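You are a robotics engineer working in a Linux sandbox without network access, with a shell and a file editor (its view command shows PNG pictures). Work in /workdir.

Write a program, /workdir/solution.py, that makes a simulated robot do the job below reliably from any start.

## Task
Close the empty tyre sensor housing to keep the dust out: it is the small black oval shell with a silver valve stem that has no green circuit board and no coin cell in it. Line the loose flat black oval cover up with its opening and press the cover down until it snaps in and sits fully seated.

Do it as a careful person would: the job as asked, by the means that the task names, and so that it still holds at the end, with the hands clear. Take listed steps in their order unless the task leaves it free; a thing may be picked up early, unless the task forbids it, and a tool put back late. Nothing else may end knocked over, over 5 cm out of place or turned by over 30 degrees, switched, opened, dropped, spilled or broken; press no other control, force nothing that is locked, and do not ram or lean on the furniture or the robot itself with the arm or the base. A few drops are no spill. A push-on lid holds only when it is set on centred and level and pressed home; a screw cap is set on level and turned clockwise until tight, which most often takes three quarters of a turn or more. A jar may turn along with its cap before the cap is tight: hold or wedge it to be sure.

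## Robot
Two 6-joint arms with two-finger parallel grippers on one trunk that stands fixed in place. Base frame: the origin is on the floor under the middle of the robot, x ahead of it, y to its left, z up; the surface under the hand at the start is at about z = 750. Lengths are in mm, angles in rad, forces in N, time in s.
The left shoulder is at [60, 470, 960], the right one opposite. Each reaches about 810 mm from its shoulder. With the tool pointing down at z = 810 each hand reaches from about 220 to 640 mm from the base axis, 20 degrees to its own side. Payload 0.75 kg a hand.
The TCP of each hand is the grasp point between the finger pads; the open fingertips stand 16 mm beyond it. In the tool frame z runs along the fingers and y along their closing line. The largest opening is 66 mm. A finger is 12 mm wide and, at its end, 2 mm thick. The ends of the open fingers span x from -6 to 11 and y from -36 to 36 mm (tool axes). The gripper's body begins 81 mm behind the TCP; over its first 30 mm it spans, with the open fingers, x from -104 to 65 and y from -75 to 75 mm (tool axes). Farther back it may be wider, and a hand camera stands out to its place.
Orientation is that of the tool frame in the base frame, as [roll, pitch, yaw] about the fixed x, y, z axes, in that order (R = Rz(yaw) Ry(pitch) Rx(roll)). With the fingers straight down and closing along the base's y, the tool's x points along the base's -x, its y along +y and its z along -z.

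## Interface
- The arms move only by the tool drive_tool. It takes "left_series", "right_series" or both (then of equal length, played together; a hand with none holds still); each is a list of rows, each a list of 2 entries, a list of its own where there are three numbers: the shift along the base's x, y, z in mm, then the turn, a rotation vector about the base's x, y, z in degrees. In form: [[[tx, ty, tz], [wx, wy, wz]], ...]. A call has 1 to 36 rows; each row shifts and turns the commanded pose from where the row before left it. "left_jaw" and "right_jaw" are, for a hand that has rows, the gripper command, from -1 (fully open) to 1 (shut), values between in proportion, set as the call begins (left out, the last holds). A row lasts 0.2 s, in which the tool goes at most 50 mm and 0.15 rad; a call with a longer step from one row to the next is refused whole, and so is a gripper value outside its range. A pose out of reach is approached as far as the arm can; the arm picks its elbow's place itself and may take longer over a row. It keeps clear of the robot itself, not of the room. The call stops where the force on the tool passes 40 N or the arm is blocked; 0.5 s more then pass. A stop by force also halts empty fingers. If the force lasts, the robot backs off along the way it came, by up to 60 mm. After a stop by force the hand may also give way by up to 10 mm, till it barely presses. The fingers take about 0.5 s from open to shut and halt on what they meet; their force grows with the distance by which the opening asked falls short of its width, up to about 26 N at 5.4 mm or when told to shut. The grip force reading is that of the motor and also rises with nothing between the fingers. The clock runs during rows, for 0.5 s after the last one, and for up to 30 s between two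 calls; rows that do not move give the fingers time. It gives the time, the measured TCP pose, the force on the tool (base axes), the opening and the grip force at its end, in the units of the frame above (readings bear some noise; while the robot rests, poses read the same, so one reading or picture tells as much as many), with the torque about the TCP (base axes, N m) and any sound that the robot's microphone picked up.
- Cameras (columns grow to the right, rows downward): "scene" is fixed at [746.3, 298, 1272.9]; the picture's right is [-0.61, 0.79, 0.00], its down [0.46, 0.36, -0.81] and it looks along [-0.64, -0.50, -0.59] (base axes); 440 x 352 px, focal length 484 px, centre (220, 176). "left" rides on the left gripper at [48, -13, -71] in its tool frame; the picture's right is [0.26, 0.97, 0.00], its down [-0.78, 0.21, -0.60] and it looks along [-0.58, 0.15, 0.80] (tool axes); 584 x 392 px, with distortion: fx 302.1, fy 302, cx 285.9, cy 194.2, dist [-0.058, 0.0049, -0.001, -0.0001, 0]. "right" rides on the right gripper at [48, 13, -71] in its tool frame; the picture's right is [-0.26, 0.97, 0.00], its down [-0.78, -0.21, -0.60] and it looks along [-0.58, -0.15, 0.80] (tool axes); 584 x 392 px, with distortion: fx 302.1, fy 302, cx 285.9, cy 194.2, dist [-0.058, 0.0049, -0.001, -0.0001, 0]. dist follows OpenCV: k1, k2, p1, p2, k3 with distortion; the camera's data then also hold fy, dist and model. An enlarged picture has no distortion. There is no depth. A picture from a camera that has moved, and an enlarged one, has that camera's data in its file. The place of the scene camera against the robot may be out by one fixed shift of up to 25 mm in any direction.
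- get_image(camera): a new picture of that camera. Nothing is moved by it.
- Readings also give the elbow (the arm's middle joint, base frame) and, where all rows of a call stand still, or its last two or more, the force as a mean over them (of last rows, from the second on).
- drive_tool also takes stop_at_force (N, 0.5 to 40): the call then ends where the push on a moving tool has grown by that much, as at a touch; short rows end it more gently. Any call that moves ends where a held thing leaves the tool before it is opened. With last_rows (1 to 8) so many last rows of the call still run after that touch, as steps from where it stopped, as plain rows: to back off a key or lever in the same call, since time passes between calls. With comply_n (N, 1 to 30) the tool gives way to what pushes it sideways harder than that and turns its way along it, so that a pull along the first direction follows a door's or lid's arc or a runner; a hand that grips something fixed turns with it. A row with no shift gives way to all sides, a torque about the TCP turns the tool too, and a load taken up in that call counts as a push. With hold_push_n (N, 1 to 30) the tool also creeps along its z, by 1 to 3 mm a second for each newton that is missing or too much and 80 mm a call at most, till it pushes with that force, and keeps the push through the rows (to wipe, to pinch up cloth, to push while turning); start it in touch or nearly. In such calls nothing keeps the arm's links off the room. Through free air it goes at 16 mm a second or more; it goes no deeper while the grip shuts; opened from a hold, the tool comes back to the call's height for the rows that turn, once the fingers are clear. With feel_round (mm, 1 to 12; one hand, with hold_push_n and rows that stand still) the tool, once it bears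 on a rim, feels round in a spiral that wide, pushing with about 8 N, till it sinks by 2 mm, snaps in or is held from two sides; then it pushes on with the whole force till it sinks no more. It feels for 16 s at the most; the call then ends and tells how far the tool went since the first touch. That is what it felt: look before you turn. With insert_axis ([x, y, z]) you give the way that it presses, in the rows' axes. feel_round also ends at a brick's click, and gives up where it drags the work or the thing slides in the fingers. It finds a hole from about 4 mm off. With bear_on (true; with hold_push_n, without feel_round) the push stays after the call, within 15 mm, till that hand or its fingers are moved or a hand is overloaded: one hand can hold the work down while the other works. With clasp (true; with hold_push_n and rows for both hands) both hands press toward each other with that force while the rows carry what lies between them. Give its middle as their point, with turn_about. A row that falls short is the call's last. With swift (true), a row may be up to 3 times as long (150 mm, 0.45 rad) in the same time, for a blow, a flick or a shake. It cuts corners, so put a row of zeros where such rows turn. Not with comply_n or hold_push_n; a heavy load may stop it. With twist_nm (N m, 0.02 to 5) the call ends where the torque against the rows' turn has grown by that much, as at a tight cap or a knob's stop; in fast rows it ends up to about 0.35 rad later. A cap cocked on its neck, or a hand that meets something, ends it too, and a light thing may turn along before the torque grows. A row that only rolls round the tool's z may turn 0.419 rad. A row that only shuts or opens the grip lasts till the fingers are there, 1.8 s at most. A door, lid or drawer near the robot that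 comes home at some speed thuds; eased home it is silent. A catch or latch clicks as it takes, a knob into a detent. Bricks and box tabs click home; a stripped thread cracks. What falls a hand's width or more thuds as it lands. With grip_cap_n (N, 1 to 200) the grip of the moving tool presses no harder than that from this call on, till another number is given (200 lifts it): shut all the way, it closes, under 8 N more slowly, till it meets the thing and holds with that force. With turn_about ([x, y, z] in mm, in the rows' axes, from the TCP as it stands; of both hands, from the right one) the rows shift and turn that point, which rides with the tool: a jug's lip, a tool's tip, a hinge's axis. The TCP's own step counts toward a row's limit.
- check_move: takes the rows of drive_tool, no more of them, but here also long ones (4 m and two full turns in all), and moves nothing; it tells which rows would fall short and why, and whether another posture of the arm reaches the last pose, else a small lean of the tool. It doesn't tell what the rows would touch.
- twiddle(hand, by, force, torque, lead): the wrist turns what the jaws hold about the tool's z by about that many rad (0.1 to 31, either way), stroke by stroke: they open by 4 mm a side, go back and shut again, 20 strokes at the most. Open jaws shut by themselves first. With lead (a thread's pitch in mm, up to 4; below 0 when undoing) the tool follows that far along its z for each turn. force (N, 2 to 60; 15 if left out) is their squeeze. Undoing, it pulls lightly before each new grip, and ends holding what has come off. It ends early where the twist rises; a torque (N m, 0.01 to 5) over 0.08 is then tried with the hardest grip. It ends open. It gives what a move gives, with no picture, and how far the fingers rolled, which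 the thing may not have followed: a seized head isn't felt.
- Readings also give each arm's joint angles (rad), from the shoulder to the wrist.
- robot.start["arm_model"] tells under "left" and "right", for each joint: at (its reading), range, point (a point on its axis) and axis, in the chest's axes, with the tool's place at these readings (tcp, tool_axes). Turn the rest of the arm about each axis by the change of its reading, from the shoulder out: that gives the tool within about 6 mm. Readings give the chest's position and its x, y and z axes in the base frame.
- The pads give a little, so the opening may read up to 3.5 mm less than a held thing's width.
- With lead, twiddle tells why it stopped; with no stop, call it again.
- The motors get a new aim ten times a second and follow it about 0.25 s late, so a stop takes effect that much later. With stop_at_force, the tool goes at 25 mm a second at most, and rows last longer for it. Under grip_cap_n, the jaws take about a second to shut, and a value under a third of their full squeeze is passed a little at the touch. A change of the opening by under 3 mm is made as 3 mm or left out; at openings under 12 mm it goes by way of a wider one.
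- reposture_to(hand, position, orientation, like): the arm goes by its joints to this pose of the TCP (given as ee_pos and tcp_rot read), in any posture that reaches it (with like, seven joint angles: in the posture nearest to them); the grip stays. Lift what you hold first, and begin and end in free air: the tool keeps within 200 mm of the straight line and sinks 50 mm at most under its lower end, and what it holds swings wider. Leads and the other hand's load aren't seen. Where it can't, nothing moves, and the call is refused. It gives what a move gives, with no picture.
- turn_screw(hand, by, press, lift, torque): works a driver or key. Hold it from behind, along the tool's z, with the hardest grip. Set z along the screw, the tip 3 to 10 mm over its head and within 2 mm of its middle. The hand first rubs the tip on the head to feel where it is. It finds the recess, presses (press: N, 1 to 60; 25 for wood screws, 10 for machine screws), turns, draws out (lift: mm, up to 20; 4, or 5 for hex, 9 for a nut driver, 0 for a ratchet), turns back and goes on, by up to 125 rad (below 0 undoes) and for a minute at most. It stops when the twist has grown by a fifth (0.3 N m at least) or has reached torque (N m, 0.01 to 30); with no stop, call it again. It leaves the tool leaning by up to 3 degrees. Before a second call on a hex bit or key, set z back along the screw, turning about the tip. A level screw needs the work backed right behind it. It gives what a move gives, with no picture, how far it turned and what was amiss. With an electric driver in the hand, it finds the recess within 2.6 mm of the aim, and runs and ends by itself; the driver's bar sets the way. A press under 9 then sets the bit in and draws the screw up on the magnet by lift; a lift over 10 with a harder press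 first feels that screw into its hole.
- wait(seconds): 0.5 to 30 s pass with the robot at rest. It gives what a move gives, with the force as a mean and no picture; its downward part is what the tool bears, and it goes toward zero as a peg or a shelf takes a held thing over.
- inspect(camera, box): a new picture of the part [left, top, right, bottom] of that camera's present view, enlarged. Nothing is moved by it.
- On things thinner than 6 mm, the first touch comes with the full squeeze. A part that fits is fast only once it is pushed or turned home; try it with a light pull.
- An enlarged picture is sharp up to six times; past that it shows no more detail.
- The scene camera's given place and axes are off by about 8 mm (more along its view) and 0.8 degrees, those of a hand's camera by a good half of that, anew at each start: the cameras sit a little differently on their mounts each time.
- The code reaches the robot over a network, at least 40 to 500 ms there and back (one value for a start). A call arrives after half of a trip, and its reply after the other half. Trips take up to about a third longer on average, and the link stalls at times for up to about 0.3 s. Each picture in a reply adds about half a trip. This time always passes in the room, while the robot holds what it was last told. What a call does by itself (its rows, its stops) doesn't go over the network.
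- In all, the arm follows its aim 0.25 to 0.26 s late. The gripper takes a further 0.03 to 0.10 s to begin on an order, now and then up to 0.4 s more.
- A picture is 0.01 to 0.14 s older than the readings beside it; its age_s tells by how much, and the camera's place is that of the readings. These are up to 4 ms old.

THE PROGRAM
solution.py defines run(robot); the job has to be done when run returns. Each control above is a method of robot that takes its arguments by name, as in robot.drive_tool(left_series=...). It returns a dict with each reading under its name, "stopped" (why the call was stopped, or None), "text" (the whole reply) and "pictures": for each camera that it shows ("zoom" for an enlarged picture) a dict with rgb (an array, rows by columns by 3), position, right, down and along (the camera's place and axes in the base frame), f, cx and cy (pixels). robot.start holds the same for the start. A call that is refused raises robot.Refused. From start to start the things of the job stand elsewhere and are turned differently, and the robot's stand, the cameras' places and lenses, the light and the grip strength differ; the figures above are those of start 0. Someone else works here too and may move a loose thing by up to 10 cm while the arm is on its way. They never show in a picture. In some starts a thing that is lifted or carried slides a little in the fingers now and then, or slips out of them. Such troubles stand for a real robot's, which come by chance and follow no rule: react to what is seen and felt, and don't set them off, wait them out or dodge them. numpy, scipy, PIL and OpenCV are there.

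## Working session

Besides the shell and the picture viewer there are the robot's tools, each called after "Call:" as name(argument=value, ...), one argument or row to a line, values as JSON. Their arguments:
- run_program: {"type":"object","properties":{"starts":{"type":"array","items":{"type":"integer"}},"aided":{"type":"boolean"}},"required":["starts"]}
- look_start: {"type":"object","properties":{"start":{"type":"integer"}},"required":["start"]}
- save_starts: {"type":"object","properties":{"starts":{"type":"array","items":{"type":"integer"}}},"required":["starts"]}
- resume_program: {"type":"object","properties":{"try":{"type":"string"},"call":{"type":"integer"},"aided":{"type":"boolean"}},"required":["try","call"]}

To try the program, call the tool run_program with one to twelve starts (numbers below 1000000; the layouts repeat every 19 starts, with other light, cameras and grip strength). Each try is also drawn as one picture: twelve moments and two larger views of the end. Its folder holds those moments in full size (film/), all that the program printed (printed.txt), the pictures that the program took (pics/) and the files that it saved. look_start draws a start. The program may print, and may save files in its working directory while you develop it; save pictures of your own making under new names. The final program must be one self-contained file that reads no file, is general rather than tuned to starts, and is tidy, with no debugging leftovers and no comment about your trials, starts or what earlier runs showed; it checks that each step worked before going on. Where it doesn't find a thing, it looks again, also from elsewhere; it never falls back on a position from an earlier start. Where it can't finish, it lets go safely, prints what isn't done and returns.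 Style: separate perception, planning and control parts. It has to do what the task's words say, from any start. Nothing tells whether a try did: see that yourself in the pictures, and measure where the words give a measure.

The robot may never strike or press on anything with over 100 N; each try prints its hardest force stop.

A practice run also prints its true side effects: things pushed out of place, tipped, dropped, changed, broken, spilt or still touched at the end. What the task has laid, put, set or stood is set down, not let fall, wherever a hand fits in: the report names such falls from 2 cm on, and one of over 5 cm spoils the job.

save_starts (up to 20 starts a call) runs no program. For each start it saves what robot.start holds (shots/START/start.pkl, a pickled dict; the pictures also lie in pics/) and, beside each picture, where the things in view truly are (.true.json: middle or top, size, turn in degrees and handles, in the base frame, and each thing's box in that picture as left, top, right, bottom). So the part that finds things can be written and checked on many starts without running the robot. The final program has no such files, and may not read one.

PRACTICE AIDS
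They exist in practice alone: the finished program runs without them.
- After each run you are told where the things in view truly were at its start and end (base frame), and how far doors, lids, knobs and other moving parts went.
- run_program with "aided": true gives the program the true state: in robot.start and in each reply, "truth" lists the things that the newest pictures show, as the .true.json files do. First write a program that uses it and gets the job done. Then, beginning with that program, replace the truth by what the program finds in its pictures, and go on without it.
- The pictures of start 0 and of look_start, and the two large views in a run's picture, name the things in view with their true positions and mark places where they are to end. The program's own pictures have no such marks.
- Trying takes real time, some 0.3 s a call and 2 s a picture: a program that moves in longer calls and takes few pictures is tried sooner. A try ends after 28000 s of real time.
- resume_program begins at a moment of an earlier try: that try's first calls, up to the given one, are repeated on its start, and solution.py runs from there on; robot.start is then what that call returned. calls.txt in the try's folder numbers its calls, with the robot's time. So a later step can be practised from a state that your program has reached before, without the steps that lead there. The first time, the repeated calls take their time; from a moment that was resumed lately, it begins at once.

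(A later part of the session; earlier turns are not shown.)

```bash
cd /workdir; cat src/e_job.py xlib.py x1.py dev.py sh.py mk.sh
```

```text
# ---------------------------------------------------------------- the job

class Job:
    """The steps of the job; one hand works at a time while the other is parked."""

    LOOKOUTS = [(250, 110), (360, 120), (300, 20), (400, 220), (220, 220)]

    def __init__(self, robot):
        self.hands = [Hand(robot, "left"), Hand(robot, "right")]
        self.hand = self.hands[0]
        self.poses = {}

    # ---- moving between places

    def prepare(self):
        for hand in self.hands:
            hand.anchor()
            self.park(hand)
            hand.mount = locate_camera([hand.start_picture, hand.picture()], hand.mount, hand.opening)

    def rise(self, hand):
        height = TABLE_HEIGHT + TRANSIT_HEIGHT - hand.tips[2, 3]
        if height > 15:
            hand.travel(leaning(shift(z=height) @ hand.tips, hand.shoulder))

    def park(self, hand):
        self.rise(hand)
        hand.skew = frame()
        hand.travel(upright(250, np.copysign(380, hand.shoulder[1, 3]), 950, 180), FULL_OPENING)

    def use(self, hand):
        if hand is not self.hand:
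            self.park(self.hand)
        self.hand = hand

    # ---- looking

    def scan(self, wanted):
        """Look for the wanted parts from where the hand is; gives those that are still missing."""
        hand, missing = self.hand, list(wanted)
        view = hand.past_cover(hand.view(hand.picture()))
        for guess in search_ovals(view, shift(440, 0, TABLE_HEIGHT + 6), (200, 340), range(0, 180, 12), 2.0, 5):
            view = hand.past_cover(hand.close_up(guess, 30))
            for part in missing:
                pose = LOCATE[part](view, guess @ shift(z=part.height - 6), 14)
                if pose is not None:
                    self.poses[part] = level(pose)
                    missing.remove(part)
                    break
            if not missing:
                break
        return missing

    def survey(self):
        """Find the empty housing and the loose cover, from as many lookouts as it takes."""
        missing = [HOUSING, COVER]
        for x, y in self.LOOKOUTS:
            for hand in self.hands:
                self.use(hand)
                self.rise(hand)
                hand.skew = frame()
                hand.travel(upright(x, np.copysign(y, hand.shoulder[1, 3]), 980, 180), FULL_OPENING)
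                missing = self.scan(missing)
                if not missing:
                    return
        raise Setback(f"the {missing[0].name} was not found")

    def sight(self, part, reach):
        """Measure a part from where the hand is and level the hand by it; gives the part's pose as this hand takes it."""
        hand = self.hand
        view = hand.past_cover(hand.close_up(self.poses[part], reach + 5))
        pose = LOCATE[part](view, self.poses[part], reach)
        if pose is None:
            raise Setback(f"the {part.name} is not where it was")
        self.poses[part] = hand.level_by(pose, 1.0 if part is HOUSING or reach > 20 else 0.5)
        return facing(self.poses[part], hand.shoulder)

    def overlook(self, part):
        """Go over a part with the empty hand and measure it from there."""
        hand = self.hand
        self.rise(hand)
        hand.skew = frame()
        above = facing(self.poses[part], hand.shoulder) @ shift(45, 0, TRANSIT_HEIGHT - part.height)
        hand.travel(leaning(above, hand.shoulder), FULL_OPENING)
        return self.sight(part, 40)

    # ---- handling the cover

    def pick_up(self):
        hand = self.hand
        cover = self.overlook(COVER)
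        if overreach(cover, hand.shoulder) > 12:
            raise Setback("the cover is out of reach")
        for height, reach in ((45, 15), (20, 8)):
            hand.travel(cover @ shift(GRIP_PLACE, 0, height), 46)
            cover = self.sight(COVER, reach)
        for _ in range(3):
            hand.settle(cover @ shift(GRIP_PLACE, 0, 7), 0.7, 1.5, 0.7)
            cover = self.sight(COVER, 4)
            if span(hand.tips, cover @ shift(GRIP_PLACE)) < 1.5:
                break
        hand.touch(3)
        self.take(self.sight(COVER, 4))

    def take(self, cover):
        """Shut the fingers on the cover and lift it."""
        hand = self.hand
        hand.grip(0)
        if abs(hand.opening - COVER.outline[1] + 1) > 2:
            raise Setback("the fingers missed the cover")
        hand.held = shift((inverse(hand.tips) @ cover)[0, 3], 0, 3)
        hand.withdraw(CARRY_HEIGHT - 10)
        self.measure_hold()

    def measure_hold(self):
        """Find how the cover sits in the fingers, from the part of its outline that has the table behind it."""
        hand = self.hand
        pose = hand.tips @ hand.held
        view = hand.close_up(pose, 12).without(self.poses[HOUSING], hull_of(HOUSING, 2), STEM)
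        pose, share = fit_cover(view, pose, [3, 0.5, 1, 1.5, 5, 2], (5, 3, 1.5, 0.7, 0.5))
        if share < 0.7:
            raise Setback("the cover sits badly in the fingers")
        hand.held = inverse(hand.tips) @ pose

    def carry(self, goal):
        """Take the held cover to carrying height over a pose."""
        hand = self.hand
        above = goal @ inverse(hand.held)
        above[2, 3] = TABLE_HEIGHT + CARRY_HEIGHT
        for pose in carry_path(hand.tips, above):
            hand.travel(leaning(pose, hand.shoulder))

    def put_down(self, shoulders):
        """Lay the held cover on a free spot that these arms reach."""
        hand, housing = self.hand, self.poses[HOUSING]
        spot = facing(free_spot([housing], shoulders, hand.tips), hand.shoulder)
        self.carry(spot)
        self.measure_hold()
        hand.travel(spot @ shift(z=14) @ inverse(hand.held))
        hand.touch(3)
        self.poses[COVER] = level(hand.tips @ hand.held)
        hand.held = None
        hand.grip(40)
        hand.withdraw(CARRY_HEIGHT)

    # ---- closing the housing

    def draw_nearer(self):
        """Draw the housing within reach with the fingertips on its floor."""
        hand = self.hand
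        housing = self.overlook(HOUSING)
        for height, reach in ((55, 15), (25, 8)):
            hand.travel(leaning(housing @ shift(z=-8), hand.shoulder) @ shift(z=height + 8), 40)
            housing = self.sight(HOUSING, reach)
        hand.grip(0)
        hand.settle(leaning(housing @ shift(z=-8), hand.shoulder) @ shift(z=13), 1.0, 1.5, 1.5)
        hand.touch(4)
        way = drawn(housing, hand.shoulder)[:3, 3] - housing[:3, 3]
        hand.bear_down(4, 2 * int(np.clip(np.linalg.norm(way) / 4, 3, 18)), way)
        self.poses[HOUSING] = shift(*way) @ self.poses[HOUSING]
        hand.withdraw(CARRY_HEIGHT)
        hand.grip(40)
        self.sight(HOUSING, 30)

    def over_housing(self, gap):
        """The pose of the fingertips `gap` over the rim in which the held cover is lined up with the opening."""
        housing = facing(self.poses[HOUSING], self.hand.shoulder)
        if housing[:3, 0] @ self.hand.tips[:3, 0] < 0:
            housing = housing @ turn(Z, 180)
        tips = housing @ inverse(self.hand.held)
        tips[2, 3] = housing[2, 3] + gap
        return tips

    def line_up(self):
        """Bring the held cover to just over the opening, watching the housing's rim past its end."""
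        hand = self.hand
        self.carry(facing(self.poses[HOUSING], hand.shoulder) @ shift(-35))
        self.sight(HOUSING, 40)
        hand.travel(leaning(self.over_housing(24) @ shift(-30), hand.shoulder))
        self.sight(HOUSING, 8)
        self.measure_hold()
        hand.travel(self.over_housing(22))
        for gap, tolerance in ((14, 1.5), (6, 0.8), (3, 0.5), (1.3, 0.3)):
            for _ in range(6):
                hand.settle(self.over_housing(gap), 0.7 * tolerance, 1.2 * tolerance, max(0.7 * tolerance, 0.4))
                hand.relax()
                self.follow()
                error = to_vector(inverse(self.over_housing(gap)) @ hand.tips)
                sideways = error[1] + np.radians(error[5]) * np.array([12, -53])
                if abs(error[0]) < 1.5 * tolerance and np.abs(sideways).max() < tolerance and abs(error[2]) < 2 * tolerance:
                    break
            else:
                raise Setback("the cover would not line up")

    def follow(self):
        hand = self.hand
        view = hand.close_up(self.poses[HOUSING], 9)
        pose = follow_housing(hand.past_cover(view), self.poses[HOUSING])
        if pose is None:
            raise Setback("the housing is not where it was")
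        self.poses[HOUSING] = level(pose)
        cover = hand.tips @ hand.held
        fit_cover(view.without(pose, hull_of(HOUSING, 1), STEM), cover, [1, 0.3, 0.3, 0.3, 1, 0.5], (2, 1, 0.5))

    def release(self):
        hand = self.hand
        self.poses[COVER] = level(hand.tips @ hand.held)
        hand.held = None
        hand.grip(33)
        hand.travel(shift(z=20) @ hand.tips)

    def press(self):
        """Press on the cover's middle with the shut fingers, harder by steps, until it snaps."""
        hand = self.hand
        middle = leaning(facing(self.poses[HOUSING], hand.shoulder), hand.shoulder)
        hand.travel(middle @ shift(z=22), 0)
        hand.settle(middle @ shift(z=10), 0.7, 1.5, 1.0)
        hand.touch(4)
        snapped, before = False, 4
        for force in (10, 13, 16, 19):
            hand.bear_down(force, 8, toward(middle, hand.shoulder) * 0.45 * (force - before))
            snapped, before = "snap" in hand.reply["text"], force
            if snapped:
                break
        hand.withdraw(25)
        return snapped

    def inspect(self):
        hand = self.hand
        for x, y, z in ((GRIP_PLACE, 0, 20), (GRIP_PLACE, 0, 45)):
            hand.travel(facing(self.poses[HOUSING], hand.shoulder) @ shift(x, y, z), 50)
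            hand.close_up(self.poses[HOUSING], 8)

    def close_housing(self):
        self.survey()
        closer = min(self.hands, key=lambda hand: closing_effort(self.poses[HOUSING], self.poses[COVER], hand.shoulder))
        if overreach(self.poses[HOUSING], closer.shoulder) > 0:
            self.use(closer)
            self.draw_nearer()
        if overreach(self.poses[COVER], closer.shoulder) > 0:
            self.use(min(self.hands, key=lambda hand: overreach(self.poses[COVER], hand.shoulder)))
            self.pick_up()
            self.put_down([hand.shoulder for hand in self.hands])
        self.use(closer)
        self.pick_up()
        self.line_up()
        self.release()
        self.inspect()
        print(self.press())
        self.inspect()

    def recover(self):
        """Get the hand clear after a setback, and lay the cover down if it is still held."""
        hand = self.hand
        hand.withdraw(max(TABLE_HEIGHT + CARRY_HEIGHT - hand.tips[2, 3], 5))
        if hand.held is not None and hand.opening > 20:
            self.scan([HOUSING])
            self.put_down([hand.shoulder])
        hand.held = None

import pickle,time,inspect as _i,traceback
np.set_printoptions(precision=2,suppress=True,linewidth=190)
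LOG=[]
DBG=open('dbg.txt','w')
def note(*a): print(*a,file=DBG,flush=True)
def where(): return '<'.join(f.function for f in _i.stack(0)[2:9] if f.function not in('close_up','run','w','sight','f','<module>','_run_code','_run_module_code','_run_module_as_main','run_path','close_housing','main'))[:40]
_view=Hand.view
def _logged_view(self,picture):
    v=_view(self,picture)
    ok,jpg=cv2.imencode('.png',picture['rgb'])
    LOG.append(dict(tag=where(),pic=dict(picture,rgb=jpg),tips=self.tips,tool=self.tool,cam=self.mount,opening=self.opening,side=self.side,held=self.held,truth=getattr(self.robot,'truth',None),fits=[],call=getattr(self.robot,'calls',0),skew=self.skew,poses={p.name:q for p,q in JOB[0].poses.items()} if JOB else {}))
    v.entry=LOG[-1];v.index=len(LOG)-1
    return v
Hand.view=_logged_view
JOB=[]
_init=Job.__init__
def init(self,robot): _init(self,robot);JOB.append(self)
Job.__init__=init
def said(view,name,pose,q):
    if hasattr(view,'entry'):
        e=view.entry;e['fits'].append((name,pose))
        note(f"[{view.index}] c{e['call']} {e['side'][0]} {e['tag'][:18]} {name[:4]} {q} rel",to_vector(inverse(e['tips'])@pose),'abs',pose[:3,3].round(1),round(heading(pose),1),to_vector(inverse(level(pose))@pose)[3:5].round(1))
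_fit=fit_cover
def fit_cover(view,*a,**k):
    pose,share=_fit(view,*a,**k)
    if _i.stack(0)[1].function not in('locate_cover','<listcomp>'): said(view,'cover',pose,f'{share:.2f}')
    view.shares=getattr(view,'shares',[])+[round(float(share),2)]
    return pose,share
_lc=locate_cover
def locate_cover(view,*a,**k):
    pose=_lc(view,*a,**k)
    if pose is None: note(f'[{view.index}] no cover',view.shares)
    else: said(view,'cover',pose,max(view.shares))
    return pose
LOCATE[COVER]=locate_cover
_match=match_housing
def match_housing(view,*a,**k):
    pose,m,v=_match(view,*a,**k);said(view,'housing',pose,f'{m.sum()}/{v.sum()}');return pose,m,v
def spy(cls,name,after):
    f=getattr(cls,name)
    def w(self,*a,**k):
        t0=self.tips if hasattr(self,'tips') else None
        r=f(self,*a,**k);note('   ',name,*after(self,t0,r,a,k));return r
    setattr(cls,name,w)
spy(Arm,'bear_down',lambda s,t,r,a,k:(a[0],'moved',difference(s.tips,t),'z',round(s.tips[2,3],2),s.reply.get(s.side+'_mean force')))
spy(Arm,'grip',lambda s,t,r,a,k:(a[0],'->',s.opening,difference(s.tips,t)[:3]))
spy(Arm,'withdraw',lambda s,t,r,a,k:(round(a[0]),difference(s.tips,t)))
spy(Arm,'travel',lambda s,t,r,a,k:(s.side[0],a[0][:3,3].round(),round(heading(a[0])),'err',difference(s.tips,a[0]).round(1)))
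spy(Arm,'settle',lambda s,t,r,a,k:(r,difference(a[0],s.tips)))
_sinit=Setback.__init__
def sinit(self,*a): _sinit(self,*a);note('SETBACK',*a)
Setback.__init__=sinit
class Proxy:
    def __init__(s,r): s.r=r;s.start=r.start;s.Refused=r.Refused;s.truth=None;s.calls=0;s.last={}
    def __getattr__(s,n):
        def f(**k):
            a=getattr(s.r,n)(**k);s.calls+=1
            if a.get('truth'):
                s.truth=[t for t in a['truth'] if t['name'] in('sensor cover','empty sensor housing')]
                for t in s.truth:
                    d=(t['centre'],t['yaw'],t.get('tilt'),t['foot_top_z'])
                    if s.last.get(t['name'])!=d: s.last[t['name']]=d;note('      truth',t['name'][-7:],*d)
            ex=[l for l in a['text'].split('\n') if l.startswith(('heard','stopped'))]
            if ex or a['stopped']: note('   call',s.calls,n,ex,a['stopped'])
            return a
        return f
def dump(): pickle.dump(LOG,open('log.pkl','wb'))
def run(robot):
  robot=Proxy(robot)
  try:
    j=Job(robot);j.prepare()
    for k in range(3):
      try: j.close_housing();break
      except Setback as e: print(repr(e));j.recover()
    j.park(j.hand)
  except Exception as e: print(traceback.format_exc())
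  finally: dump()
import pickle,json,glob,sys
src=''.join(open(f).read() for f in sorted(glob.glob('/workdir/src/[a-z]_*.py')))
exec(src)
from mont import mont
np.set_printoptions(precision=2,suppress=True,linewidth=190)
def toolpose(r,h): return frame(r[h+'_ee_pos'],Rotation.from_euler('xyz',r[h+'_tcp_rot']).as_matrix())
def bgr(rgb,g=.65): return np.ascontiguousarray((255*(np.nan_to_num(rgb)[:,:,::-1]/255.)**g).astype(np.uint8))
def draw(view,uv,col=(0,255,0),im=None,r=12):
    if im is None: im=bgr(view.rgb)
    for u in np.reshape(uv,(-1,2)): cv2.circle(im,(int(u[0]*16),int(u[1]*16)),r,col,-1,cv2.LINE_AA,4)
    return im
def truths(s):
    T={}
    for c in ['scene','left','right']:
        for t in json.load(open(f'shots/{s}/pics/000_{c}.true.json'))['things']: T.setdefault(t['name'],t)
    return T
def load(run):
    L=pickle.load(open(f'/workdir/runs/{run.replace(".","_start")}/log.pkl','rb'))
    for e in L: e['pic']['rgb']=cv2.imdecode(e['pic']['rgb'],1)
    return L
def view_of(e):
    v=View(e['pic'],e['tips']@e['cam'])
    return v.without(e['tips'],*finger_bodies(e['opening']))
def label(im,t): cv2.putText(im,t,(5,20),0,.6,(255,255,0),1);return im
from dev import *
L=load(sys.argv[1]);sl=eval('np.r_[%s]'%sys.argv[2]) if len(sys.argv)>2 and sys.argv[2]!=':' else range(len(L))
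o=[]
for i in sl:
    if i>=len(L): break
    e=L[i];im=label(bgr(e['pic']['rgb']),f"{i} {e['side'][0]} {e['tag']}");v=view_of(e)
    for part,pose in e.get('fits',[]):
        if part=='cover': draw(v,v.project(pose,outline_points(COVER.outline,50)[0]),im=im,r=16)
        else: draw(v,v.project(pose,SPECKS),im=im,r=14,col=(255,255,0))
    o.append(im)
mont(o,'v/a.png',int(sys.argv[3]) if len(sys.argv)>3 else 4,float(sys.argv[4]) if len(sys.argv)>4 else .7)
#!/bin/bash
cat src/[a-z]_*.py "$@" > solution.py
```

```bash
cd /workdir; cut -c1-200 runs/026_start10/dbg.txt | head -150
```

```text
      truth housing [334.0, 29.0, 763.0] -104.0 0 [750.0, 776.0]
      truth r cover [400.0, 100.0, 751.0] -90.0 0 [750.0, 753.0]
    travel l [250. 380. 950.] 180 err [ 2.7  1.8  4.1 -0.7 -1.  -0.1]
    travel r [ 250. -380.  950.] 180 err [ 0.9  0.9  6.   0.7 -1.4  0.1]
    travel l [250. 110. 980.] 180 err [-2.7 -0.3 -2.8  0.4 -0.1 -0. ]
[1] c9 l scan<survey hous 78/87 rel [ -58.72   89.11 -212.6     5.19    2.14  -97.91] abs [306.4  22.  764.1] 82.1 [1.5 4.3]
[2] c10 l scan<survey cove 1.0 rel [-135.56   15.34 -228.27    4.34    2.81  -84.44] abs [383.3  95.8 749.1] 95.5 [1.1 4.2]
    travel l [379. 141. 857.] 96 err [-0.9 -0.9 -2.7 -0.   0.2 -0. ]
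[3] c12 l overlook<pick_up cove 1.0 rel [ -48.42  -16.42 -100.44    0.28    4.09    1.15] abs [398.8  93.  753.4] 96.7 [0.5 4.1]
    travel l [396. 121. 795.] 97 err [-2.1 -0.6 -0.1  0.3  0.1 -0.1]
[4] c14 l pick_up cove 0.99 rel [-21.53  -1.76 -41.07   0.18  -0.67   0.49] abs [398.5  99.1 754.1] 97.1 [ 0.3 -1. ]
    travel l [396. 119. 774.] 97 err [ 1.8  0.1 -0.2 -0.  -0.   0.2]
[5] c16 l pick_up cove 1.0 rel [-20.76   1.27 -19.64  -0.12  -0.51  -0.06] abs [399.2  98.5 754.5] 97.2 [-0.1 -0.5]
    settle True [ 0.61 -0.26  0.32 -0.24 -0.14  0.22]
[6] c23 l pick_up cove 1.0 rel [-20.37  -0.9   -6.43  -0.13  -0.17   0.44] abs [399.4  98.9 754.7] 97.4 [-0.  -0.4]
    travel l [396. 119. 758.] 97 err [ 0.4 -1.2  2.2 -0.3 -0.1 -0.1]
    bear_down 3 moved [-0.12  0.66 -8.28  0.22  0.08  0.  ] z 752.12 [-3.38, 3.95, 8.05]
[7] c26 l pick_up cove 0.99 rel [-20.13  -1.15   2.2   -0.25  -0.02   0.51] abs [399.8  98.6 754.3] 97.4 [-0.2  0.1]
      truth r cover [397.0, 99.0, 754.0] -88.0 7 [751.0, 758.0]
    grip 0 -> 26.7 [-2.28 -0.48 -0.29]
      truth r cover [399.0, 97.0, 782.0] -88.0 7 [778.0, 785.0]
      truth r cover [399.0, 98.0, 782.0] -88.0 7 [778.0, 785.0]
    withdraw 28 [ 0.9  -0.4  27.7   0.01 -0.13  0.34]
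      truth r cover [399.0, 98.0, 782.0] -88.0 7 [778.0, 786.0]
[8] c30 l measure_hold<take< cove 1.00 rel [-21.68  -0.52   4.34   5.87  -0.31   2.17] abs [398.1  96.1 783.8] 99.2 [ 6.2 -0.5]
      truth r cover [310.0, -9.0, 791.0] -87.0 6 [787.0, 794.0]
    travel l [305.   9. 788.] 97 err [-0.7  1.   0.7  0.  -0.1  0.2]
      truth r cover [305.0, -15.0, 770.0] -104.0 82 [747.0, 794.0]
    travel l [305.   9. 788.] 80 err [ 1.   0.7 -4.3  0.4  0.1  0.4]
[9] c33 l line_up hous 51/59 rel [ 22.71   5.71 -22.     7.2    0.69   3.02] abs [306.8  32.4 761.4] 83.2 [1.5 0.6]
      truth housing [335.0, 38.0, 763.0] -109.0 0 [750.0, 776.0]
      truth r cover [304.0, 0.0, 771.0] -104.0 84 [748.0, 794.0]
    travel l [306.  24. 786.] 81 err [-0.3 -0.8 -1.1  0.2  0.2 -0.4]
[10] c35 l line_up hous 12/54 rel [ 16.89   1.52 -22.47   5.03  -3.9   -1.01] abs [309.1  40.1 762. ] 79.9 [-0.6 -3.9]
SETBACK the housing is not where it was
      truth r cover [304.0, 1.0, 777.0] -104.0 84 [754.0, 800.0]
      truth r cover [304.0, 0.0, 777.0] -104.0 84 [754.0, 800.0]
    withdraw 5 [0.19 0.65 5.81 0.18 0.03 0.06]
      truth r cover [304.0, 1.0, 846.0] -104.0 84 [823.0, 869.0]
    travel l [306.  24. 860.] 81 err [-0.7  0.8 -0.4  0.2  0.3 -0.1]
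      truth r cover [249.0, 6.0, 751.0] 16.0 0 [750.0, 753.0]
    travel l [250. 110. 980.] 180 err [-0.2 -2.1  5.2 -0.5 -0.5  0.3]
[12] c41 l scan<survey hous 76/87 rel [ -54.79   75.07 -222.7     4.62    1.02 -103.01] abs [307.1  31.3 763.6] 77.3 [1.2 4.1]
[13] no cover [0.22, 0.22]
[14] no cover [0.35, 0.26]
[15] c44 l scan<survey cove 1.0 rel [   9.11  121.49 -228.08    5.36    4.55 -158.73] abs [243.5 -15.6 758.1] 21.3 [-3.1  4. ]
    travel l [285.   1. 866.] 21 err [ 1.4 -0.2  1.9 -0.2  0.2 -0. ]
[16] c46 l overlook<pick_up cove 1.0 rel [ -46.39    9.28 -110.89   -0.23    1.93    0.82] abs [239.8  -7.9 756.8] 22.1 [-0.3  2.2]
    travel l [263.   2. 800.] 22 err [ 1.8 -0.5 -0.4  0.1 -0.3 -0. ]
[17] c48 l pick_up cove 0.98 rel [-20.26   5.33 -45.6   -2.81   1.29   0.58] abs [243.8  -1.1 754. ] 22.7 [-2.8  1. ]
    travel l [263.   8. 774.] 23 err [-0.2 -0.3  1.1  0.2 -0.  -0.2]
[18] c50 l pick_up cove 0.96 rel [-18.42  -0.4  -21.09  -0.29   1.28   0.34] abs [245.5   0.4 754. ] 22.8 [-0.2  1.2]
    settle True [-0.   -0.44  0.24 -0.15  0.01  0.03]
[19] c56 l pick_up cove 0.96 rel [-20.54  -0.72  -6.59  -0.03   0.49   0.09] abs [246.    0.2 753.9] 22.9 [0.1 0.4]
    travel l [265.   9. 758.] 23 err [-0.3  0.4  1.6 -0.2 -0.1 -0. ]
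    bear_down 3 moved [ 0.24 -0.32 -6.19 -0.06 -0.15 -0.  ] z 752.94 [0.76, -0.65, 8.66]
[20] c59 l pick_up cove 0.94 rel [-20.54  -0.95   1.14   0.31   0.49   0.07] abs [246.    0.1 753.9] 22.9 [0.1 0.1]
      truth r cover [248.0, 7.0, 752.0] 16.0 0 [750.0, 753.0]
    grip 0 -> 27.1 [-0.24  0.12  0.09]
      truth r cover [247.0, 9.0, 773.0] 16.0 3 [770.0, 776.0]
      truth r cover [248.0, 9.0, 773.0] 16.0 4 [770.0, 777.0]
    withdraw 28 [-1.08  1.79 22.9   0.63  0.26  0.12]
[21] c63 l measure_hold<take< cove 1.00 rel [-19.7    0.25   1.54  -1.5   -4.14   0.33] abs [245.    3.3 777.3] 23.3 [-1.  -4.5]
      truth r cover [245.0, 15.0, 780.0] 16.0 4 [776.0, 783.0]
    travel l [263.  16. 788.] 23 err [-2.3  1.1 -5.7  0.4  0.1 -0.1]
      truth r cover [298.0, 1.0, 786.0] 69.0 6 [781.0, 792.0]
    travel l [304.  16. 788.] 77 err [-2.2  0.7  2.9  0.1  0.3 -0.1]
      truth r cover [298.0, 1.0, 787.0] 69.0 6 [781.0, 792.0]
[22] c66 l line_up hous 52/57 rel [ 28.63  -3.53 -25.53  -2.55  -4.54   1.5 ] abs [310.4  42.2 763.3] 78.4 [-0.7 -0.5]
      truth r cover [305.0, 17.0, 781.0] 71.0 7 [776.0, 787.0]
    travel l [308.  32. 789.] 78 err [-0.2  0.9 -3.4  0.2  0.3  0.3]
[23] c68 l line_up hous 39/43 rel [ 11.08  -3.37 -21.93  -1.71  -3.66   0.17] abs [312.4  41.5 763. ] 78.6 [0.1 0.4]
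[24] c69 l measure_hold<line_ cove 1.00 rel [-17.81   0.82   0.43  -1.2   -9.97  -0.52] abs [303.6  15.5 787.4] 77.7 [ 0.5 -6.3]
      truth r cover [312.0, 43.0, 782.0] 71.0 1 [780.0, 784.0]
    travel l [317.  59. 785.] 79 err [ 0.9  0.5  0.3  0.1 -0.5  0.1]
      truth r cover [312.0, 42.0, 778.0] 71.0 1 [777.0, 780.0]
      truth r cover [312.0, 42.0, 776.0] 71.0 1 [774.0, 778.0]
      truth r cover [310.0, 41.0, 774.0] 71.0 1 [773.0, 776.0]
    settle True [ 0.56  0.76 -0.09  0.09  0.02 -0.18]
      truth r cover [310.0, 42.0, 774.0] 71.0 1 [773.0, 776.0]
[25] c75 l follow<line_up hous 5/22 rel [-13.21  -3.26 -17.13  -1.13  -9.99  -1.84] abs [315.7  41.9 762.5] 77.3 [-0.  0.]
SETBACK the housing is not where it was
      truth r cover [311.0, 42.0, 782.0] 71.0 1 [780.0, 784.0]
      truth r cover [311.0, 41.0, 782.0] 71.0 1 [780.0, 784.0]
    withdraw 11 [ 0.28 -0.26  8.    0.14  0.1  -0.19]
      truth r cover [310.0, 42.0, 782.0] 71.0 1 [780.0, 784.0]
      truth r cover [311.0, 41.0, 782.0] 71.0 1 [780.0, 784.0]
[27] c79 l scan<recover hous 0/87 rel [-351.35 -199.92  -81.08   -3.87   -9.3    28.97] abs [ 442.  -334.   760.7] 108.0 [0. 0.]
[28] c80 l scan<recover hous 0/87 rel [-323.83 -186.26  -76.63   -3.87   -9.3    28.97] abs [ 434.  -304.   760.7] 108.0 [0. 0.]
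      truth r cover [311.0, 41.0, 782.0] 71.0 1 [781.0, 784.0]
[29] c81 l scan<recover hous 0/87 rel [-281.57 -165.59  -69.78   -3.87   -9.3    28.97] abs [ 422.  -258.   760.7] 108.0 [0. 0.]
      truth r cover [311.0, 41.0, 783.0] 71.0 1 [781.0, 784.0]
[30] c82 l scan<recover hous 11/73 rel [  7.75   2.21 -26.68  -7.72  -2.57  98.29] abs [313.9  61.4 757.6] 177.6 [3.4 0.8]
[31] c83 l scan<recover hous 4/78 rel [ -68.02 -206.01  -32.79   10.12   -8.4  -122.09] abs [503.6 -53.2 759.6] -43.5 [ 1.  -0.2]
      truth r cover [311.0, 139.0, 785.0] 71.0 2 [783.0, 787.0]
    travel l [316. 157. 788.] 79 err [ 2.2 -1.8 -0.9 -0.  -0.   0.1]
      truth r cover [353.0, 139.0, 786.0] 82.0 2 [784.0, 788.0]
    travel l [356. 157. 788.] 91 err [ 0.4  0.2  0.3 -0.2  0.  -0.1]
[32] c86 l measure_hold<put_d cove 1.00 rel [-19.77   0.23  -1.74  -1.04  -9.96  -0.45] abs [355.9 137.9 790.1] 89.9 [0.2 0.2]
      truth r cover [352.0, 140.0, 765.0] 82.0 2 [762.0, 767.0]
    travel l [355. 160. 765.] 91 err [ 0.2 -1.2  1.4 -0.4 -0.2 -0.1]
      truth r cover [351.0, 140.0, 762.0] 82.0 2 [760.0, 764.0]
    travel l [355. 159. 763.] 90 err [-0.1  0.3  0.9  0.1 -0.   0.1]
      truth r cover [351.0, 140.0, 753.0] 82.0 2 [751.0, 755.0]
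    bear_down 3 moved [-0.03 -0.34 -9.4  -0.13  0.04  0.33] z 754.69 [-0.75, 1.33, 7.93]
      truth r cover [351.0, 140.0, 751.0] 82.0 0 [750.0, 753.0]
    grip 40 -> 38.3 [-3.32 -0.03  0.02]
    withdraw 38 [ 0.9  -1.18 36.61  0.4   0.01 -0.04]
    travel l [353. 157. 860.] 91 err [-0.6  2.  -0.3  0.3  0.   0. ]
    travel l [250. 110. 980.] 180 err [ 0.4 -0.5 -0.8 -0.2 -0.   0.3]
[34] c96 l scan<survey hous 6/87 rel [ -72.28  -29.37 -213.     -0.5    -6.49  -88.34] abs [322.5 138.5 766.1] 91.7 [ 3.8 -4.3]
[34] c96 l scan<survey cove 0.94 rel [ -81.02  -21.62 -231.17    3.71    1.9   -91.84] abs [331.3 130.8 748. ] 88.5 [1.1 3.8]
[35] c97 l scan<survey hous 79/87 rel [ -56.5    76.14 -216.85    4.41    1.64 -103.09] abs [307.3  32.9 762.6] 77.2 [1.2 4.1]
    travel l [333. 176. 855.] 88 err [ 1.7 -0.7  1.9  0.1 -0.2 -0.3]
[36] c99 l overlook<pick_up cove 1.0 rel [-41.36 -15.73 -99.86   0.73   3.85   1.19] abs [349.  133.3 757.6] 89.4 [0.6 3.8]
    travel l [350. 160. 800.] 89 err [-0.5  0.5 -1.4 -0.1 -0.2  0.2]
[37] c101 l pick_up cove 0.97 rel [-22.67  -1.6  -45.1    2.77  -0.19   0.28] abs [351.4 138.1 753.7] 89.9 [ 2.6 -0.1]
    travel l [352. 159. 774.] 90 err [-0.7  0.3 -0.1  0.1  0.2 -0.1]
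[38] c103 l pick_up cove 0.96 rel [-20.7    0.13 -19.63  -0.53   0.46   0.15] abs [351.4 138.2 754. ] 89.9 [-0.3  0.3]
    settle True [-0.31  0.5  -0.73 -0.29 -0.37  0.03]
[39] c108 l pick_up cove 0.9 rel [-20.92  -0.05  -7.18  -0.61  -1.13   0.27] abs [351.7 137.4 754.4] 90.2 [-0.2 -1.4]
    travel l [352. 158. 759.] 90 err [-0.2  0.6 -1.2  0.1  0.2  0. ]
    bear_down 3 moved [-0.75  0.64 -5.09  0.16  0.04  0.4 ] z 752.42 [-0.09, 1.32, 8.91]
[40] c111 l pick_up cove 0.91 rel [-22.78  -1.1    0.75  -1.21  -0.08  -0.16] abs [352.  136.8 753.2] 90.1 [-0.5  0.1]
      truth r cover [350.0, 139.0, 752.0] 81.0 0 [751.0, 754.0]
    grip 0 -> 27.1 [ 0.02 -0.01 -0.2 ]
      truth r cover [352.0, 139.0, 779.0] 81.0 1 [777.0, 781.0]
      truth r cover [352.0, 138.0, 780.0] 81.0 1 [778.0, 781.0]
    withdraw 28 [ 1.77 -0.9  27.3  -0.   -0.29  0.12]
[41] c115 l measure_hold<take< cove 1.00 rel [-22.3    0.55   2.9   -1.83  -0.89  -0.92] abs [352.1 136.4 782.5] 89.2 [-1.1 -0.7]
      truth r cover [307.0, 4.0, 785.0] 82.0 2 [783.0, 788.0]
    travel l [305.  20. 788.] 90 err [ 0.7  3.3 -1.7  0.4 -0.   0.1]
      truth r cover [301.0, 2.0, 786.0] 70.0 1 [785.0, 788.0]
    travel l [305.  20. 788.] 78 err [-0.6  0.1 -0.8 -0.  -0.2  0.2]
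[42] c118 l line_up hous 50/58 rel [ 22.6   -2.04 -24.34  -1.4   -1.36   0.06] abs [309.8  42.  762.5] 78.4 [ 0.2 -0.5]
      truth r cover [304.0, 15.0, 780.0] 71.0 0 [779.0, 782.0]
    travel l [309.  34. 787.] 79 err [-2.1 -0.9 -5.5  0.1  0.3 -0. ]
[43] c120 l line_up hous 41/45 rel [  9.43  -4.02 -18.77  -2.18  -0.11  -1.  ] abs [311.7  41.6 762.3] 78.4 [-0.   0.8]
[44] c121 l measure_hold<line_ cove 1.00 rel [-22.85   0.56   2.68  -2.5   -1.42  -0.84] abs [302.1  10.8 784. ] 78.5 [-0.3 -1.3]
      truth r cover [312.0, 46.0, 783.0] 71.0 1 [781.0, 785.0]
    travel l [316.  64. 784.] 79 err [-0.   0.5 -0.7  0.2  0.1 -0.1]
      truth r cover [314.0, 44.0, 782.0] 71.0 1 [780.0, 785.0]
      truth r cover [313.0, 45.0, 779.0] 71.0 1 [777.0, 782.0]
      truth r cover [313.0, 45.0, 778.0] 71.0 1 [775.0, 780.0]
    settle True [-0.52  0.42 -1.22  0.15  0.14 -0.17]
      truth r cover [312.0, 46.0, 777.0] 71.0 1 [775.0, 780.0]
[45] c127 l follow<line_up hous 18/18 rel [-22.79  -5.16 -15.46  -2.5   -1.38  -0.88] abs [316.4  41.1 762.6] 78.5 [ 0. -0.]
[45] c127 l follow<line_up cove 0.00 rel [-22.85   0.56   2.68  -2.5   -1.42  -0.84] abs [311.7  42.4 780.9] 78.5 [ 0. -0.]
      truth r cover [317.0, 44.0, 775.0] 71.0 2 [773.0, 778.0]
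    settle True [-0.42  0.64  0.8   0.35  0.26  0.24]
```

```bash
cd /workdir; cut -c1-200 runs/026_start10/dbg.txt | sed -n 150,260p; cat runs/026_start10/printed.txt | tail -20
```

```text
    settle True [-0.42  0.64  0.8   0.35  0.26  0.24]
      truth r cover [317.0, 44.0, 776.0] 71.0 1 [773.0, 778.0]
      truth r cover [317.0, 44.0, 775.0] 71.0 1 [773.0, 778.0]
[46] c130 l follow<line_up hous 16/18 rel [-22.48   0.1  -13.76  -2.28  -1.64  -0.34] abs [316.5  40.3 762.8] 78.7 [-0.  0.]
[46] c130 l follow<line_up cove 0.00 rel [-22.85   0.56   2.68  -2.5   -1.42  -0.84] abs [316.7  40.3 779.2] 78.2 [-0.3  0.2]
      truth r cover [317.0, 44.0, 771.0] 71.0 1 [768.0, 773.0]
      truth r cover [317.0, 43.0, 769.0] 71.0 1 [766.0, 771.0]
    settle True [ 0.48  0.19 -0.33 -0.08  0.08 -0.14]
      truth r cover [317.0, 43.0, 769.0] 71.0 1 [767.0, 771.0]
[47] c134 l follow<line_up hous 17/18 rel [-21.74   0.22  -7.12  -2.47  -1.33  -1.13] abs [316.2  40.8 762.7] 78.5 [-0.  0.]
[47] c134 l follow<line_up cove 1.00 rel [-22.77   0.71   2.58  -2.53  -1.17  -0.4 ] abs [315.9  40.  772.4] 79.3 [-0.1  0.1]
      truth r cover [316.0, 44.0, 764.0] 71.0 1 [762.0, 767.0]
      truth r cover [316.0, 45.0, 764.0] 71.0 1 [762.0, 766.0]
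      truth r cover [316.0, 45.0, 764.0] 71.0 1 [762.0, 767.0]
      truth r cover [316.0, 45.0, 765.0] 71.0 1 [763.0, 767.0]
    settle True [-0.05 -0.32  0.47 -0.39  0.05  0.22]
      truth r cover [317.0, 44.0, 765.0] 71.0 1 [763.0, 767.0]
[48] c140 l follow<line_up hous 8/11 rel [-22.7    0.46  -2.84  -2.53  -1.17  -1.44] abs [316.1  40.8 763.1] 78.0 [-0. -0.]
[48] c140 l follow<line_up cove 1.00 rel [-22.94   0.61   2.63  -2.57  -1.48  -0.71] abs [316.1  40.6 768.5] 78.7 [-0.1 -0.3]
      truth r cover [316.0, 45.0, 765.0] 71.0 1 [763.0, 767.0]
      truth r cover [316.0, 44.0, 766.0] 71.0 1 [763.0, 768.0]
      truth r cover [317.0, 45.0, 766.0] 70.0 1 [764.0, 768.0]
    settle True [ 0.04  0.14 -0.27 -0.18 -0.02  0.09]
      truth r cover [317.0, 44.0, 766.0] 70.0 1 [764.0, 768.0]
[49] c145 l follow<line_up hous 13/13 rel [-22.62   0.19  -3.75  -2.57  -1.36  -0.35] abs [316.3  40.5 763.2] 78.4 [-0. -0.]
[49] c145 l follow<line_up cove 1.00 rel [-22.7    0.52   2.68  -2.47  -1.34  -0.85] abs [316.2  40.6 769.6] 77.9 [0.1 0. ]
      truth r cover [317.0, 44.0, 766.0] 71.0 2 [763.0, 768.0]
      truth r cover [317.0, 44.0, 765.0] 71.0 2 [763.0, 768.0]
      truth r cover [317.0, 44.0, 765.0] 71.0 1 [762.0, 767.0]
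      truth r cover [316.0, 43.0, 764.0] 71.0 2 [762.0, 767.0]
      truth r cover [317.0, 45.0, 764.0] 71.0 2 [762.0, 767.0]
      truth housing [336.0, 37.0, 763.0] -108.0 0 [750.0, 776.0]
      truth r cover [318.0, 44.0, 764.0] 71.0 1 [762.0, 767.0]
      truth housing [336.0, 38.0, 763.0] -109.0 0 [750.0, 776.0]
      truth r cover [317.0, 44.0, 764.0] 71.0 1 [761.0, 766.0]
      truth housing [334.0, 38.0, 763.0] -109.0 0 [750.0, 776.0]
      truth r cover [316.0, 44.0, 764.0] 71.0 1 [761.0, 766.0]
      truth r cover [316.0, 44.0, 764.0] 71.0 1 [762.0, 766.0]
      truth housing [335.0, 38.0, 763.0] -108.0 0 [750.0, 776.0]
      truth r cover [317.0, 44.0, 764.0] 71.0 1 [762.0, 767.0]
      truth housing [335.0, 38.0, 763.0] -109.0 1 [750.0, 776.0]
      truth r cover [317.0, 45.0, 764.0] 71.0 1 [761.0, 766.0]
    settle False [-0.22 -0.47  0.7   0.06  0.27 -0.2 ]
      truth housing [335.0, 38.0, 763.0] -109.0 0 [750.0, 776.0]
[50] c159 l follow<line_up hous 7/7 rel [-22.75   0.33  -1.48  -2.23  -1.44  -1.23] abs [316.5  41.  763.1] 78.2 [-0.  0.]
[50] c159 l follow<line_up cove 1.00 rel [-22.88   0.54   2.65  -2.55  -1.49  -0.86] abs [316.5  41.  767.2] 78.6 [-0.3 -0.1]
      truth housing [336.0, 38.0, 763.0] -110.0 0 [750.0, 776.0]
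      truth r cover [318.0, 45.0, 762.0] 69.0 0 [761.0, 764.0]
    grip 33 -> 33.0 [-0.36  0.34  0.21]
      truth r cover [317.0, 45.0, 762.0] 75.0 0 [761.0, 764.0]
    travel l [321.  64. 784.] 80 err [-1.9  1.9 -2.8  0.5  0.5 -0.2]
    travel l [321.  61. 783.] 78 err [ 1.1  0.5 -0.6 -0.   0.3  0.1]
    travel l [321.  61. 808.] 78 err [-0.5  0.4 -0.8  0.2  0.1  0.3]
    travel l [317.  41. 785.] 78 err [-1.2 -1.4  3.8 -0.4 -0.3  0.3]
    settle True [ 0.15 -0.11 -0.49 -0.1  -0.   -0.02]
    travel l [316.  41. 771.] 78 err [ 0.2  0.1 -0.1 -0.  -0.1 -0. ]
      truth housing [336.0, 37.0, 763.0] -110.0 0 [750.0, 776.0]
      truth r cover [318.0, 44.0, 762.0] 75.0 0 [760.0, 764.0]
    bear_down 4 moved [ 1.06 -1.3  -4.62 -0.34 -0.23  0.05] z 765.86 [0.17, 0.44, 9.24]
      truth r cover [318.0, 43.0, 762.0] 75.0 0 [760.0, 763.0]
    bear_down 10 moved [ 0.29 -0.9  -0.22 -0.36 -0.34  0.06] z 765.64 [7.89, -11.5, 15.07]
      truth housing [336.0, 37.0, 763.0] -110.0 0 [750.0, 775.0]
      truth r cover [319.0, 42.0, 762.0] 75.0 0 [760.0, 763.0]
    bear_down 13 moved [ 0.26 -0.4  -0.12 -0.34 -0.23 -0.  ] z 765.52 [7.03, -10.26, 17.73]
      truth housing [337.0, 36.0, 763.0] -110.0 0 [750.0, 775.0]
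      truth r cover [319.0, 42.0, 762.0] 75.0 1 [760.0, 764.0]
    bear_down 16 moved [ 0.16 -0.31 -0.02 -0.39 -0.21 -0.06] z 765.5 [7.46, -10.57, 19.65]
      truth r cover [319.0, 42.0, 761.0] 75.0 0 [760.0, 763.0]
   call 175 drive_tool ['heard: snap'] None
    bear_down 19 moved [ 0.37 -0.1  -0.12 -0.35 -0.28  0.06] z 765.38 [7.74, -10.3, 22.72]
      truth housing [333.0, 41.0, 763.0] -110.0 0 [750.0, 776.0]
      truth r cover [315.0, 47.0, 762.0] 75.0 0 [760.0, 763.0]
    withdraw 25 [-5.23  6.77  6.6   1.66  1.54 -0.  ]
      truth housing [338.0, 44.0, 763.0] -104.0 0 [750.0, 776.0]
      truth r cover [320.0, 48.0, 762.0] 80.0 0 [760.0, 763.0]
    travel l [321.  61. 783.] 78 err [-0.1  0.9 -4.3  0.4  0.4  0. ]
    travel l [321.  61. 808.] 78 err [-0.5  1.  -1.4  0.2  0.3 -0.1]
    travel l [320.  62. 860.] 78 err [-0.2 -0.2  0.2 -0.1  0.  -0.1]
    travel l [250. 380. 950.] 180 err [ 0.3 -0.2  4.2 -0.5 -1.5  0.1]
Setback('the housing is not where it was')
Setback('the housing is not where it was')
True
```

```bash
cd /workdir; cut -c1-190 runs/026_start3/dbg.txt | head -90
```

```text
      truth housing [376.0, -116.0, 763.0] 152.0 0 [750.0, 776.0]
      truth r cover [400.0, 100.0, 751.0] -90.0 0 [750.0, 753.0]
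    travel l [250. 380. 950.] 180 err [ 2.  -0.9  4.4 -0.7 -1.5 -0. ]
    travel r [ 250. -380.  950.] 180 err [ 0.8  0.8  3.7  0.6 -1.3 -0.1]
    travel l [250. 110. 980.] 180 err [-0.6  2.4 -2.4  0.4 -0.  -0.1]
[1] c9 l scan<survey hous 9/87 rel [-146.34    5.19 -206.91   -0.62    4.6   -88.4 ] abs [395.7 108.4 770.7] 91.4 [-3.3  2.2]
[1] c9 l scan<survey cove 1.0 rel [-158.66   13.43 -223.43   -2.59    2.23  -92.04] abs [408.  100.2 754.1] 87.9 [-3.  -0.7]
[2] c10 l scan<survey hous 6/87 rel [-143.9    43.13 -198.34    0.64   -1.24  -82.41] abs [393.2  70.4 779. ] 97.5 [ 1.1 -0.8]
[3] c11 l scan<survey hous 7/60 rel [-111.84  215.17 -215.7    -3.33    0.48  104.95] abs [ 360.9 -101.5  760.5] -75.1 [-1.3  2.9]
[4] c12 l scan<survey hous 4/48 rel [-102.8  -145.69 -219.59    0.41   -4.81  168.28] abs [352.4 259.4 759. ] -11.7 [-2.8 -0.5]
[5] c13 l scan<survey hous 4/53 rel [-129.45  100.54 -224.32   -0.81   -0.09 -162.42] abs [378.7  13.1 752.6] 17.5 [ 0.3 -0.7]
    travel l [250. 380. 950.] 180 err [ 0.2 -0.2  4.6 -0.4 -0.3  0.1]
    travel r [ 250. -110.  980.] 180 err [ 1.1 -1.4 -2.4 -0.1  0.2 -0.2]
[7] c17 r scan<survey hous 71/87 rel [-111.78   -2.63 -226.36   -6.34    1.62  144.24] abs [ 362.  -109.5  750.8] -35.9 [-0.5  5.1]
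    travel r [ 250. -380.  950.] 180 err [ 0.8  0.   4.9  0.2 -0.7  0.3]
    travel l [410. 145. 862.] 88 err [-0.7 -1.3 -7.2  0.3 -0.   0.2]
[8] c20 l overlook<pick_up cove 1.0 rel [ -40.75    3.98 -105.38   -2.27   -1.86   -0.12] abs [403.7 103.9 748.8] 87.9 [-2.3 -2.2]
    travel l [400. 121. 796.] 88 err [-2.2  2.  -4.   0.7  0.8 -0.1]
[9] c22 l pick_up cove 1.0 rel [-23.89  -4.17 -39.74  -0.34   0.81  -0.23] abs [400.6  99.1 751.6] 87.6 [0.4 0.1]
    travel l [402. 120. 772.] 88 err [-0.6 -0.1 -1.  -0.   0.2  0.2]
[10] c24 l pick_up cove 0.99 rel [-20.09  -0.5  -18.74   0.     0.02  -0.28] abs [400.6  99.4 751.9] 87.5 [0.2 0.1]
    settle True [-0.33  0.35  0.65 -0.1  -0.06 -0.11]
[11] c30 l pick_up cove 0.99 rel [-19.93   0.36  -6.23  -0.1    0.06  -0.2 ] abs [400.7  99.6 752. ] 87.4 [-0. -0.]
    travel l [402. 119. 755.] 88 err [-0.6  0.4  1.1 -0.2 -0.   0.1]
    bear_down 3 moved [ 0.54 -0.33 -6.31 -0.12 -0.11 -0.11] z 750.0 [1.01, -1.28, 8.53]
[12] c33 l pick_up cove 1.0 rel [-20.52   0.02   1.46   0.02   0.15  -0.2 ] abs [401.   99.1 751.6] 87.4 [-0.1  0.4]
      truth r cover [399.0, 100.0, 752.0] -90.0 1 [750.0, 754.0]
    grip 0 -> 26.9 [-1.11  0.4   0.04]
      truth r cover [401.0, 98.0, 781.0] -90.0 1 [779.0, 783.0]
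      truth r cover [402.0, 97.0, 783.0] -90.0 1 [781.0, 785.0]
    withdraw 28 [ 2.87 -2.35 31.02  0.17  0.16 -0.12]
[13] c37 l measure_hold<take< cove 1.00 rel [-21.02  -0.38   1.94   0.99   0.46  -0.19] abs [403.1  96.6 782.8] 87.3 [1.2 0. ]
      truth r cover [354.0, 20.0, 791.0] -91.0 2 [788.0, 793.0]
    travel l [355.  41. 788.] 87 err [ 1.  -0.6  0.9  0.3 -0.1 -0. ]
      truth r cover [354.0, 23.0, 786.0] -88.0 1 [784.0, 788.0]
    travel l [355.  41. 788.] 90 err [-0.1  1.5 -3.8  0.4  0.2 -0.1]
      truth r cover [354.0, 22.0, 786.0] -88.0 1 [784.0, 788.0]
[14] c40 l measure_hold<put_d cove 1.00 rel [-20.81  -0.4    2.29   1.13   0.35  -0.32] abs [354.9  21.7 786.2] 89.8 [ 0.4 -0.5]
      truth r cover [354.0, 22.0, 769.0] -88.0 1 [767.0, 771.0]
    travel l [355.  41. 764.] 90 err [-0.1  0.5  2.5  0.2  0.2 -0.3]
      truth r cover [354.0, 22.0, 766.0] -88.0 1 [764.0, 768.0]
    travel l [354.  41. 764.] 90 err [-0.   0.1  0.1 -0.   0.1  0. ]
      truth r cover [354.0, 21.0, 752.0] -88.0 1 [751.0, 754.0]
    bear_down 3 moved [  0.54  -1.1  -13.84  -0.35  -0.12  -0.1 ] z 750.13 [0.42, -1.3, 7.69]
      truth r cover [355.0, 21.0, 751.0] -88.0 0 [750.0, 753.0]
    grip 40 -> 39.7 [4.3  0.11 0.57]
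    withdraw 38 [ 2.74 -4.05 33.49 -1.29 -1.03  0.52]
    travel l [362.  36. 860.] 91 err [ 0.  -0.  -2.9 -0.4 -0.2  0.2]
    travel l [250. 380. 950.] 180 err [ 0.6 -2.   6.  -0.5 -1.6 -0.2]
    travel r [355. -25. 860.] -90 err [-2.8 -1.7 -8.2 -0.8  0.7 -0.5]
[15] c50 r overlook<pick_up cove 1.0 rel [-48.51   1.14 -96.32   4.56   2.49 173.66] abs [352.8  20.  754.7] 82.7 [ 2.4 -2. ]
    travel r [354.  -4. 798.] -97 err [ 0.5 -0.9 -2.7 -0.5 -0.1  0.4]
[16] c52 r pick_up cove 1.0 rel [-22.1   -1.9  -43.16   1.12   1.73 179.37] abs [355.3  16.7 751.9] 82.5 [ 1.  -0.3]
    travel r [353.  -4. 772.] -98 err [-1.7 -0.1 -1.1  0.2  0.1  0. ]
[17] c54 r pick_up cove 1.0 rel [-20.05   2.35 -17.72  -0.73   0.34 179.63] abs [356.2  15.7 753. ] 82.1 [0.4 0.3]
    settle True [ 0.21 -0.19  0.17 -0.09  0.06  0.1 ]
[18] c57 r pick_up cove 0.99 rel [ -20.37    0.23   -6.8     0.56    0.02 -179.86] abs [356.3  15.8 753.2] 82.2 [-0.1  0.3]
    travel r [353.  -4. 757.] -98 err [-1.  -1.1 -2.1 -0.3  0.4 -0.1]
    bear_down 3 moved [ 0.55  0.54 -3.62  0.15 -0.13  0.18] z 751.25 [-3.7, -6.63, 8.44]
[19] c60 r pick_up cove 0.99 rel [ -21.42    1.29    1.38   -0.26    1.03 -179.83] abs [357.   16.1 752.6] 82.2 [-0.4 -0.2]
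      truth r cover [351.0, 26.0, 765.0] -89.0 91 [750.0, 779.0]
    grip 0 -> 1.9 [-2.95  0.89 -0.09]
SETBACK the fingers missed the cover
      truth r cover [353.0, 27.0, 800.0] -89.0 90 [786.0, 815.0]
      truth r cover [353.0, 27.0, 801.0] -89.0 90 [786.0, 815.0]
    withdraw 37 [ 1.28  1.4  35.79  0.02 -0.23  0.17]
      truth r cover [354.0, 27.0, 869.0] -90.0 90 [854.0, 884.0]
    travel r [351.  -3. 860.] -98 err [-0.4  0.2 -4.2 -0.4  0.4  0.3]
      truth r cover [333.0, 26.0, 751.0] -90.0 0 [750.0, 753.0]
   call 65 drive_tool ['heard: thud'] None
    travel r [ 250. -380.  950.] 180 err [ 1.3 -0.3  6.8  0.7 -1.9  0.3]
    travel l [250. 110. 980.] 180 err [ 3.2  0.8 -0.7  0.2  0.3  0.2]
[21] c68 l scan<survey hous 8/87 rel [ -75.23   79.6  -229.83   -3.51   -1.74  -82.28] abs [327.6  32.3 748.8] 97.9 [-1.1 -3.6]
[21] c68 l scan<survey cove 1.0 rel [ -86.1    82.64 -229.03   -3.15    1.82  -92.22] abs [338.5  29.3 749.6] 88.0 [-2.8 -1.1]
[22] c69 l scan<survey hous 14/87 rel [-386.76 -122.59 -226.53    1.82    0.64 -118.12] abs [638.4 235.6 751.3] 62.1 [0.7 1.5]
[23] c70 l scan<survey hous 8/35 rel [-130.59  225.2  -231.83   -0.63   -0.1   -63.1 ] abs [ 383.4 -113.1  746. ] 117.1 [-0.3 -0.7]
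[24] c71 l scan<survey hous 11/87 rel [-366.11 -102.63 -221.89    0.87    1.1  -159.46] abs [617.8 215.6 756. ] 20.7 [-0.4  0.9]
[25] c72 l scan<survey hous 7/87 rel [ -74.34   43.97 -200.36   -2.76    2.39   93.84] abs [326.7  67.8 778.4] -85.9 [-0.4  3.5]
    travel l [250. 380. 950.] 180 err [ 0.8  0.5  3.3 -0.4 -1.  -0.2]
    travel r [ 250. -110.  980.] 180 err [ 0.1 -1.2  0.3 -0.   0.  -0.2]
[27] c76 r scan<survey hous 74/87 rel [-111.87   -2.15 -230.01   -6.57    1.47  144.35] abs [ 362.  -109.6  750.3] -35.8 [-0.5  5. ]
    travel r [337. -16. 857.] -92 err [ 0.4 -0.3 -1.6 -0.  -0.2 -0.2]
[28] c78 r overlook<pick_up cove 0.99 rel [ -43.95  -10.09 -103.89    3.78    6.06  173.21] abs [329.2  28.4 751.6] 81.1 [ 3.9 -2.3]
    travel r [333.   3. 794.] -99 err [-0.8 -1.3 -0.3 -0.4  0.3  0.4]
[29] c80 r pick_up cove 0.99 rel [-20.61  -0.4  -41.29  -0.34  -0.91 179.1 ] abs [334.3  21.8 752.4] 80.6 [-0.4  0.7]
    travel r [331.   2. 773.] -99 err [-0.7 -1.1 -1.5 -0.1  0.1 -0. ]
[30] c82 r pick_up cove 0.99 rel [-21.2    0.9  -18.    -0.46  -1.12 179.74] abs [334.4  21.5 753. ] 80.3 [-0.6  0.4]
    settle True [-0.2   0.57  1.22  0.07  0.04  0.15]
[31] c86 r pick_up cove 0.98 rel [-20.78   0.04  -5.74  -0.17  -0.64 179.98] abs [334.7  21.2 753.1] 80.1 [-0.5  0.2]
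    travel r [331.   1. 756.] -100 err [ 0.   0.3  1.6  0.1 -0.   0.2]
```

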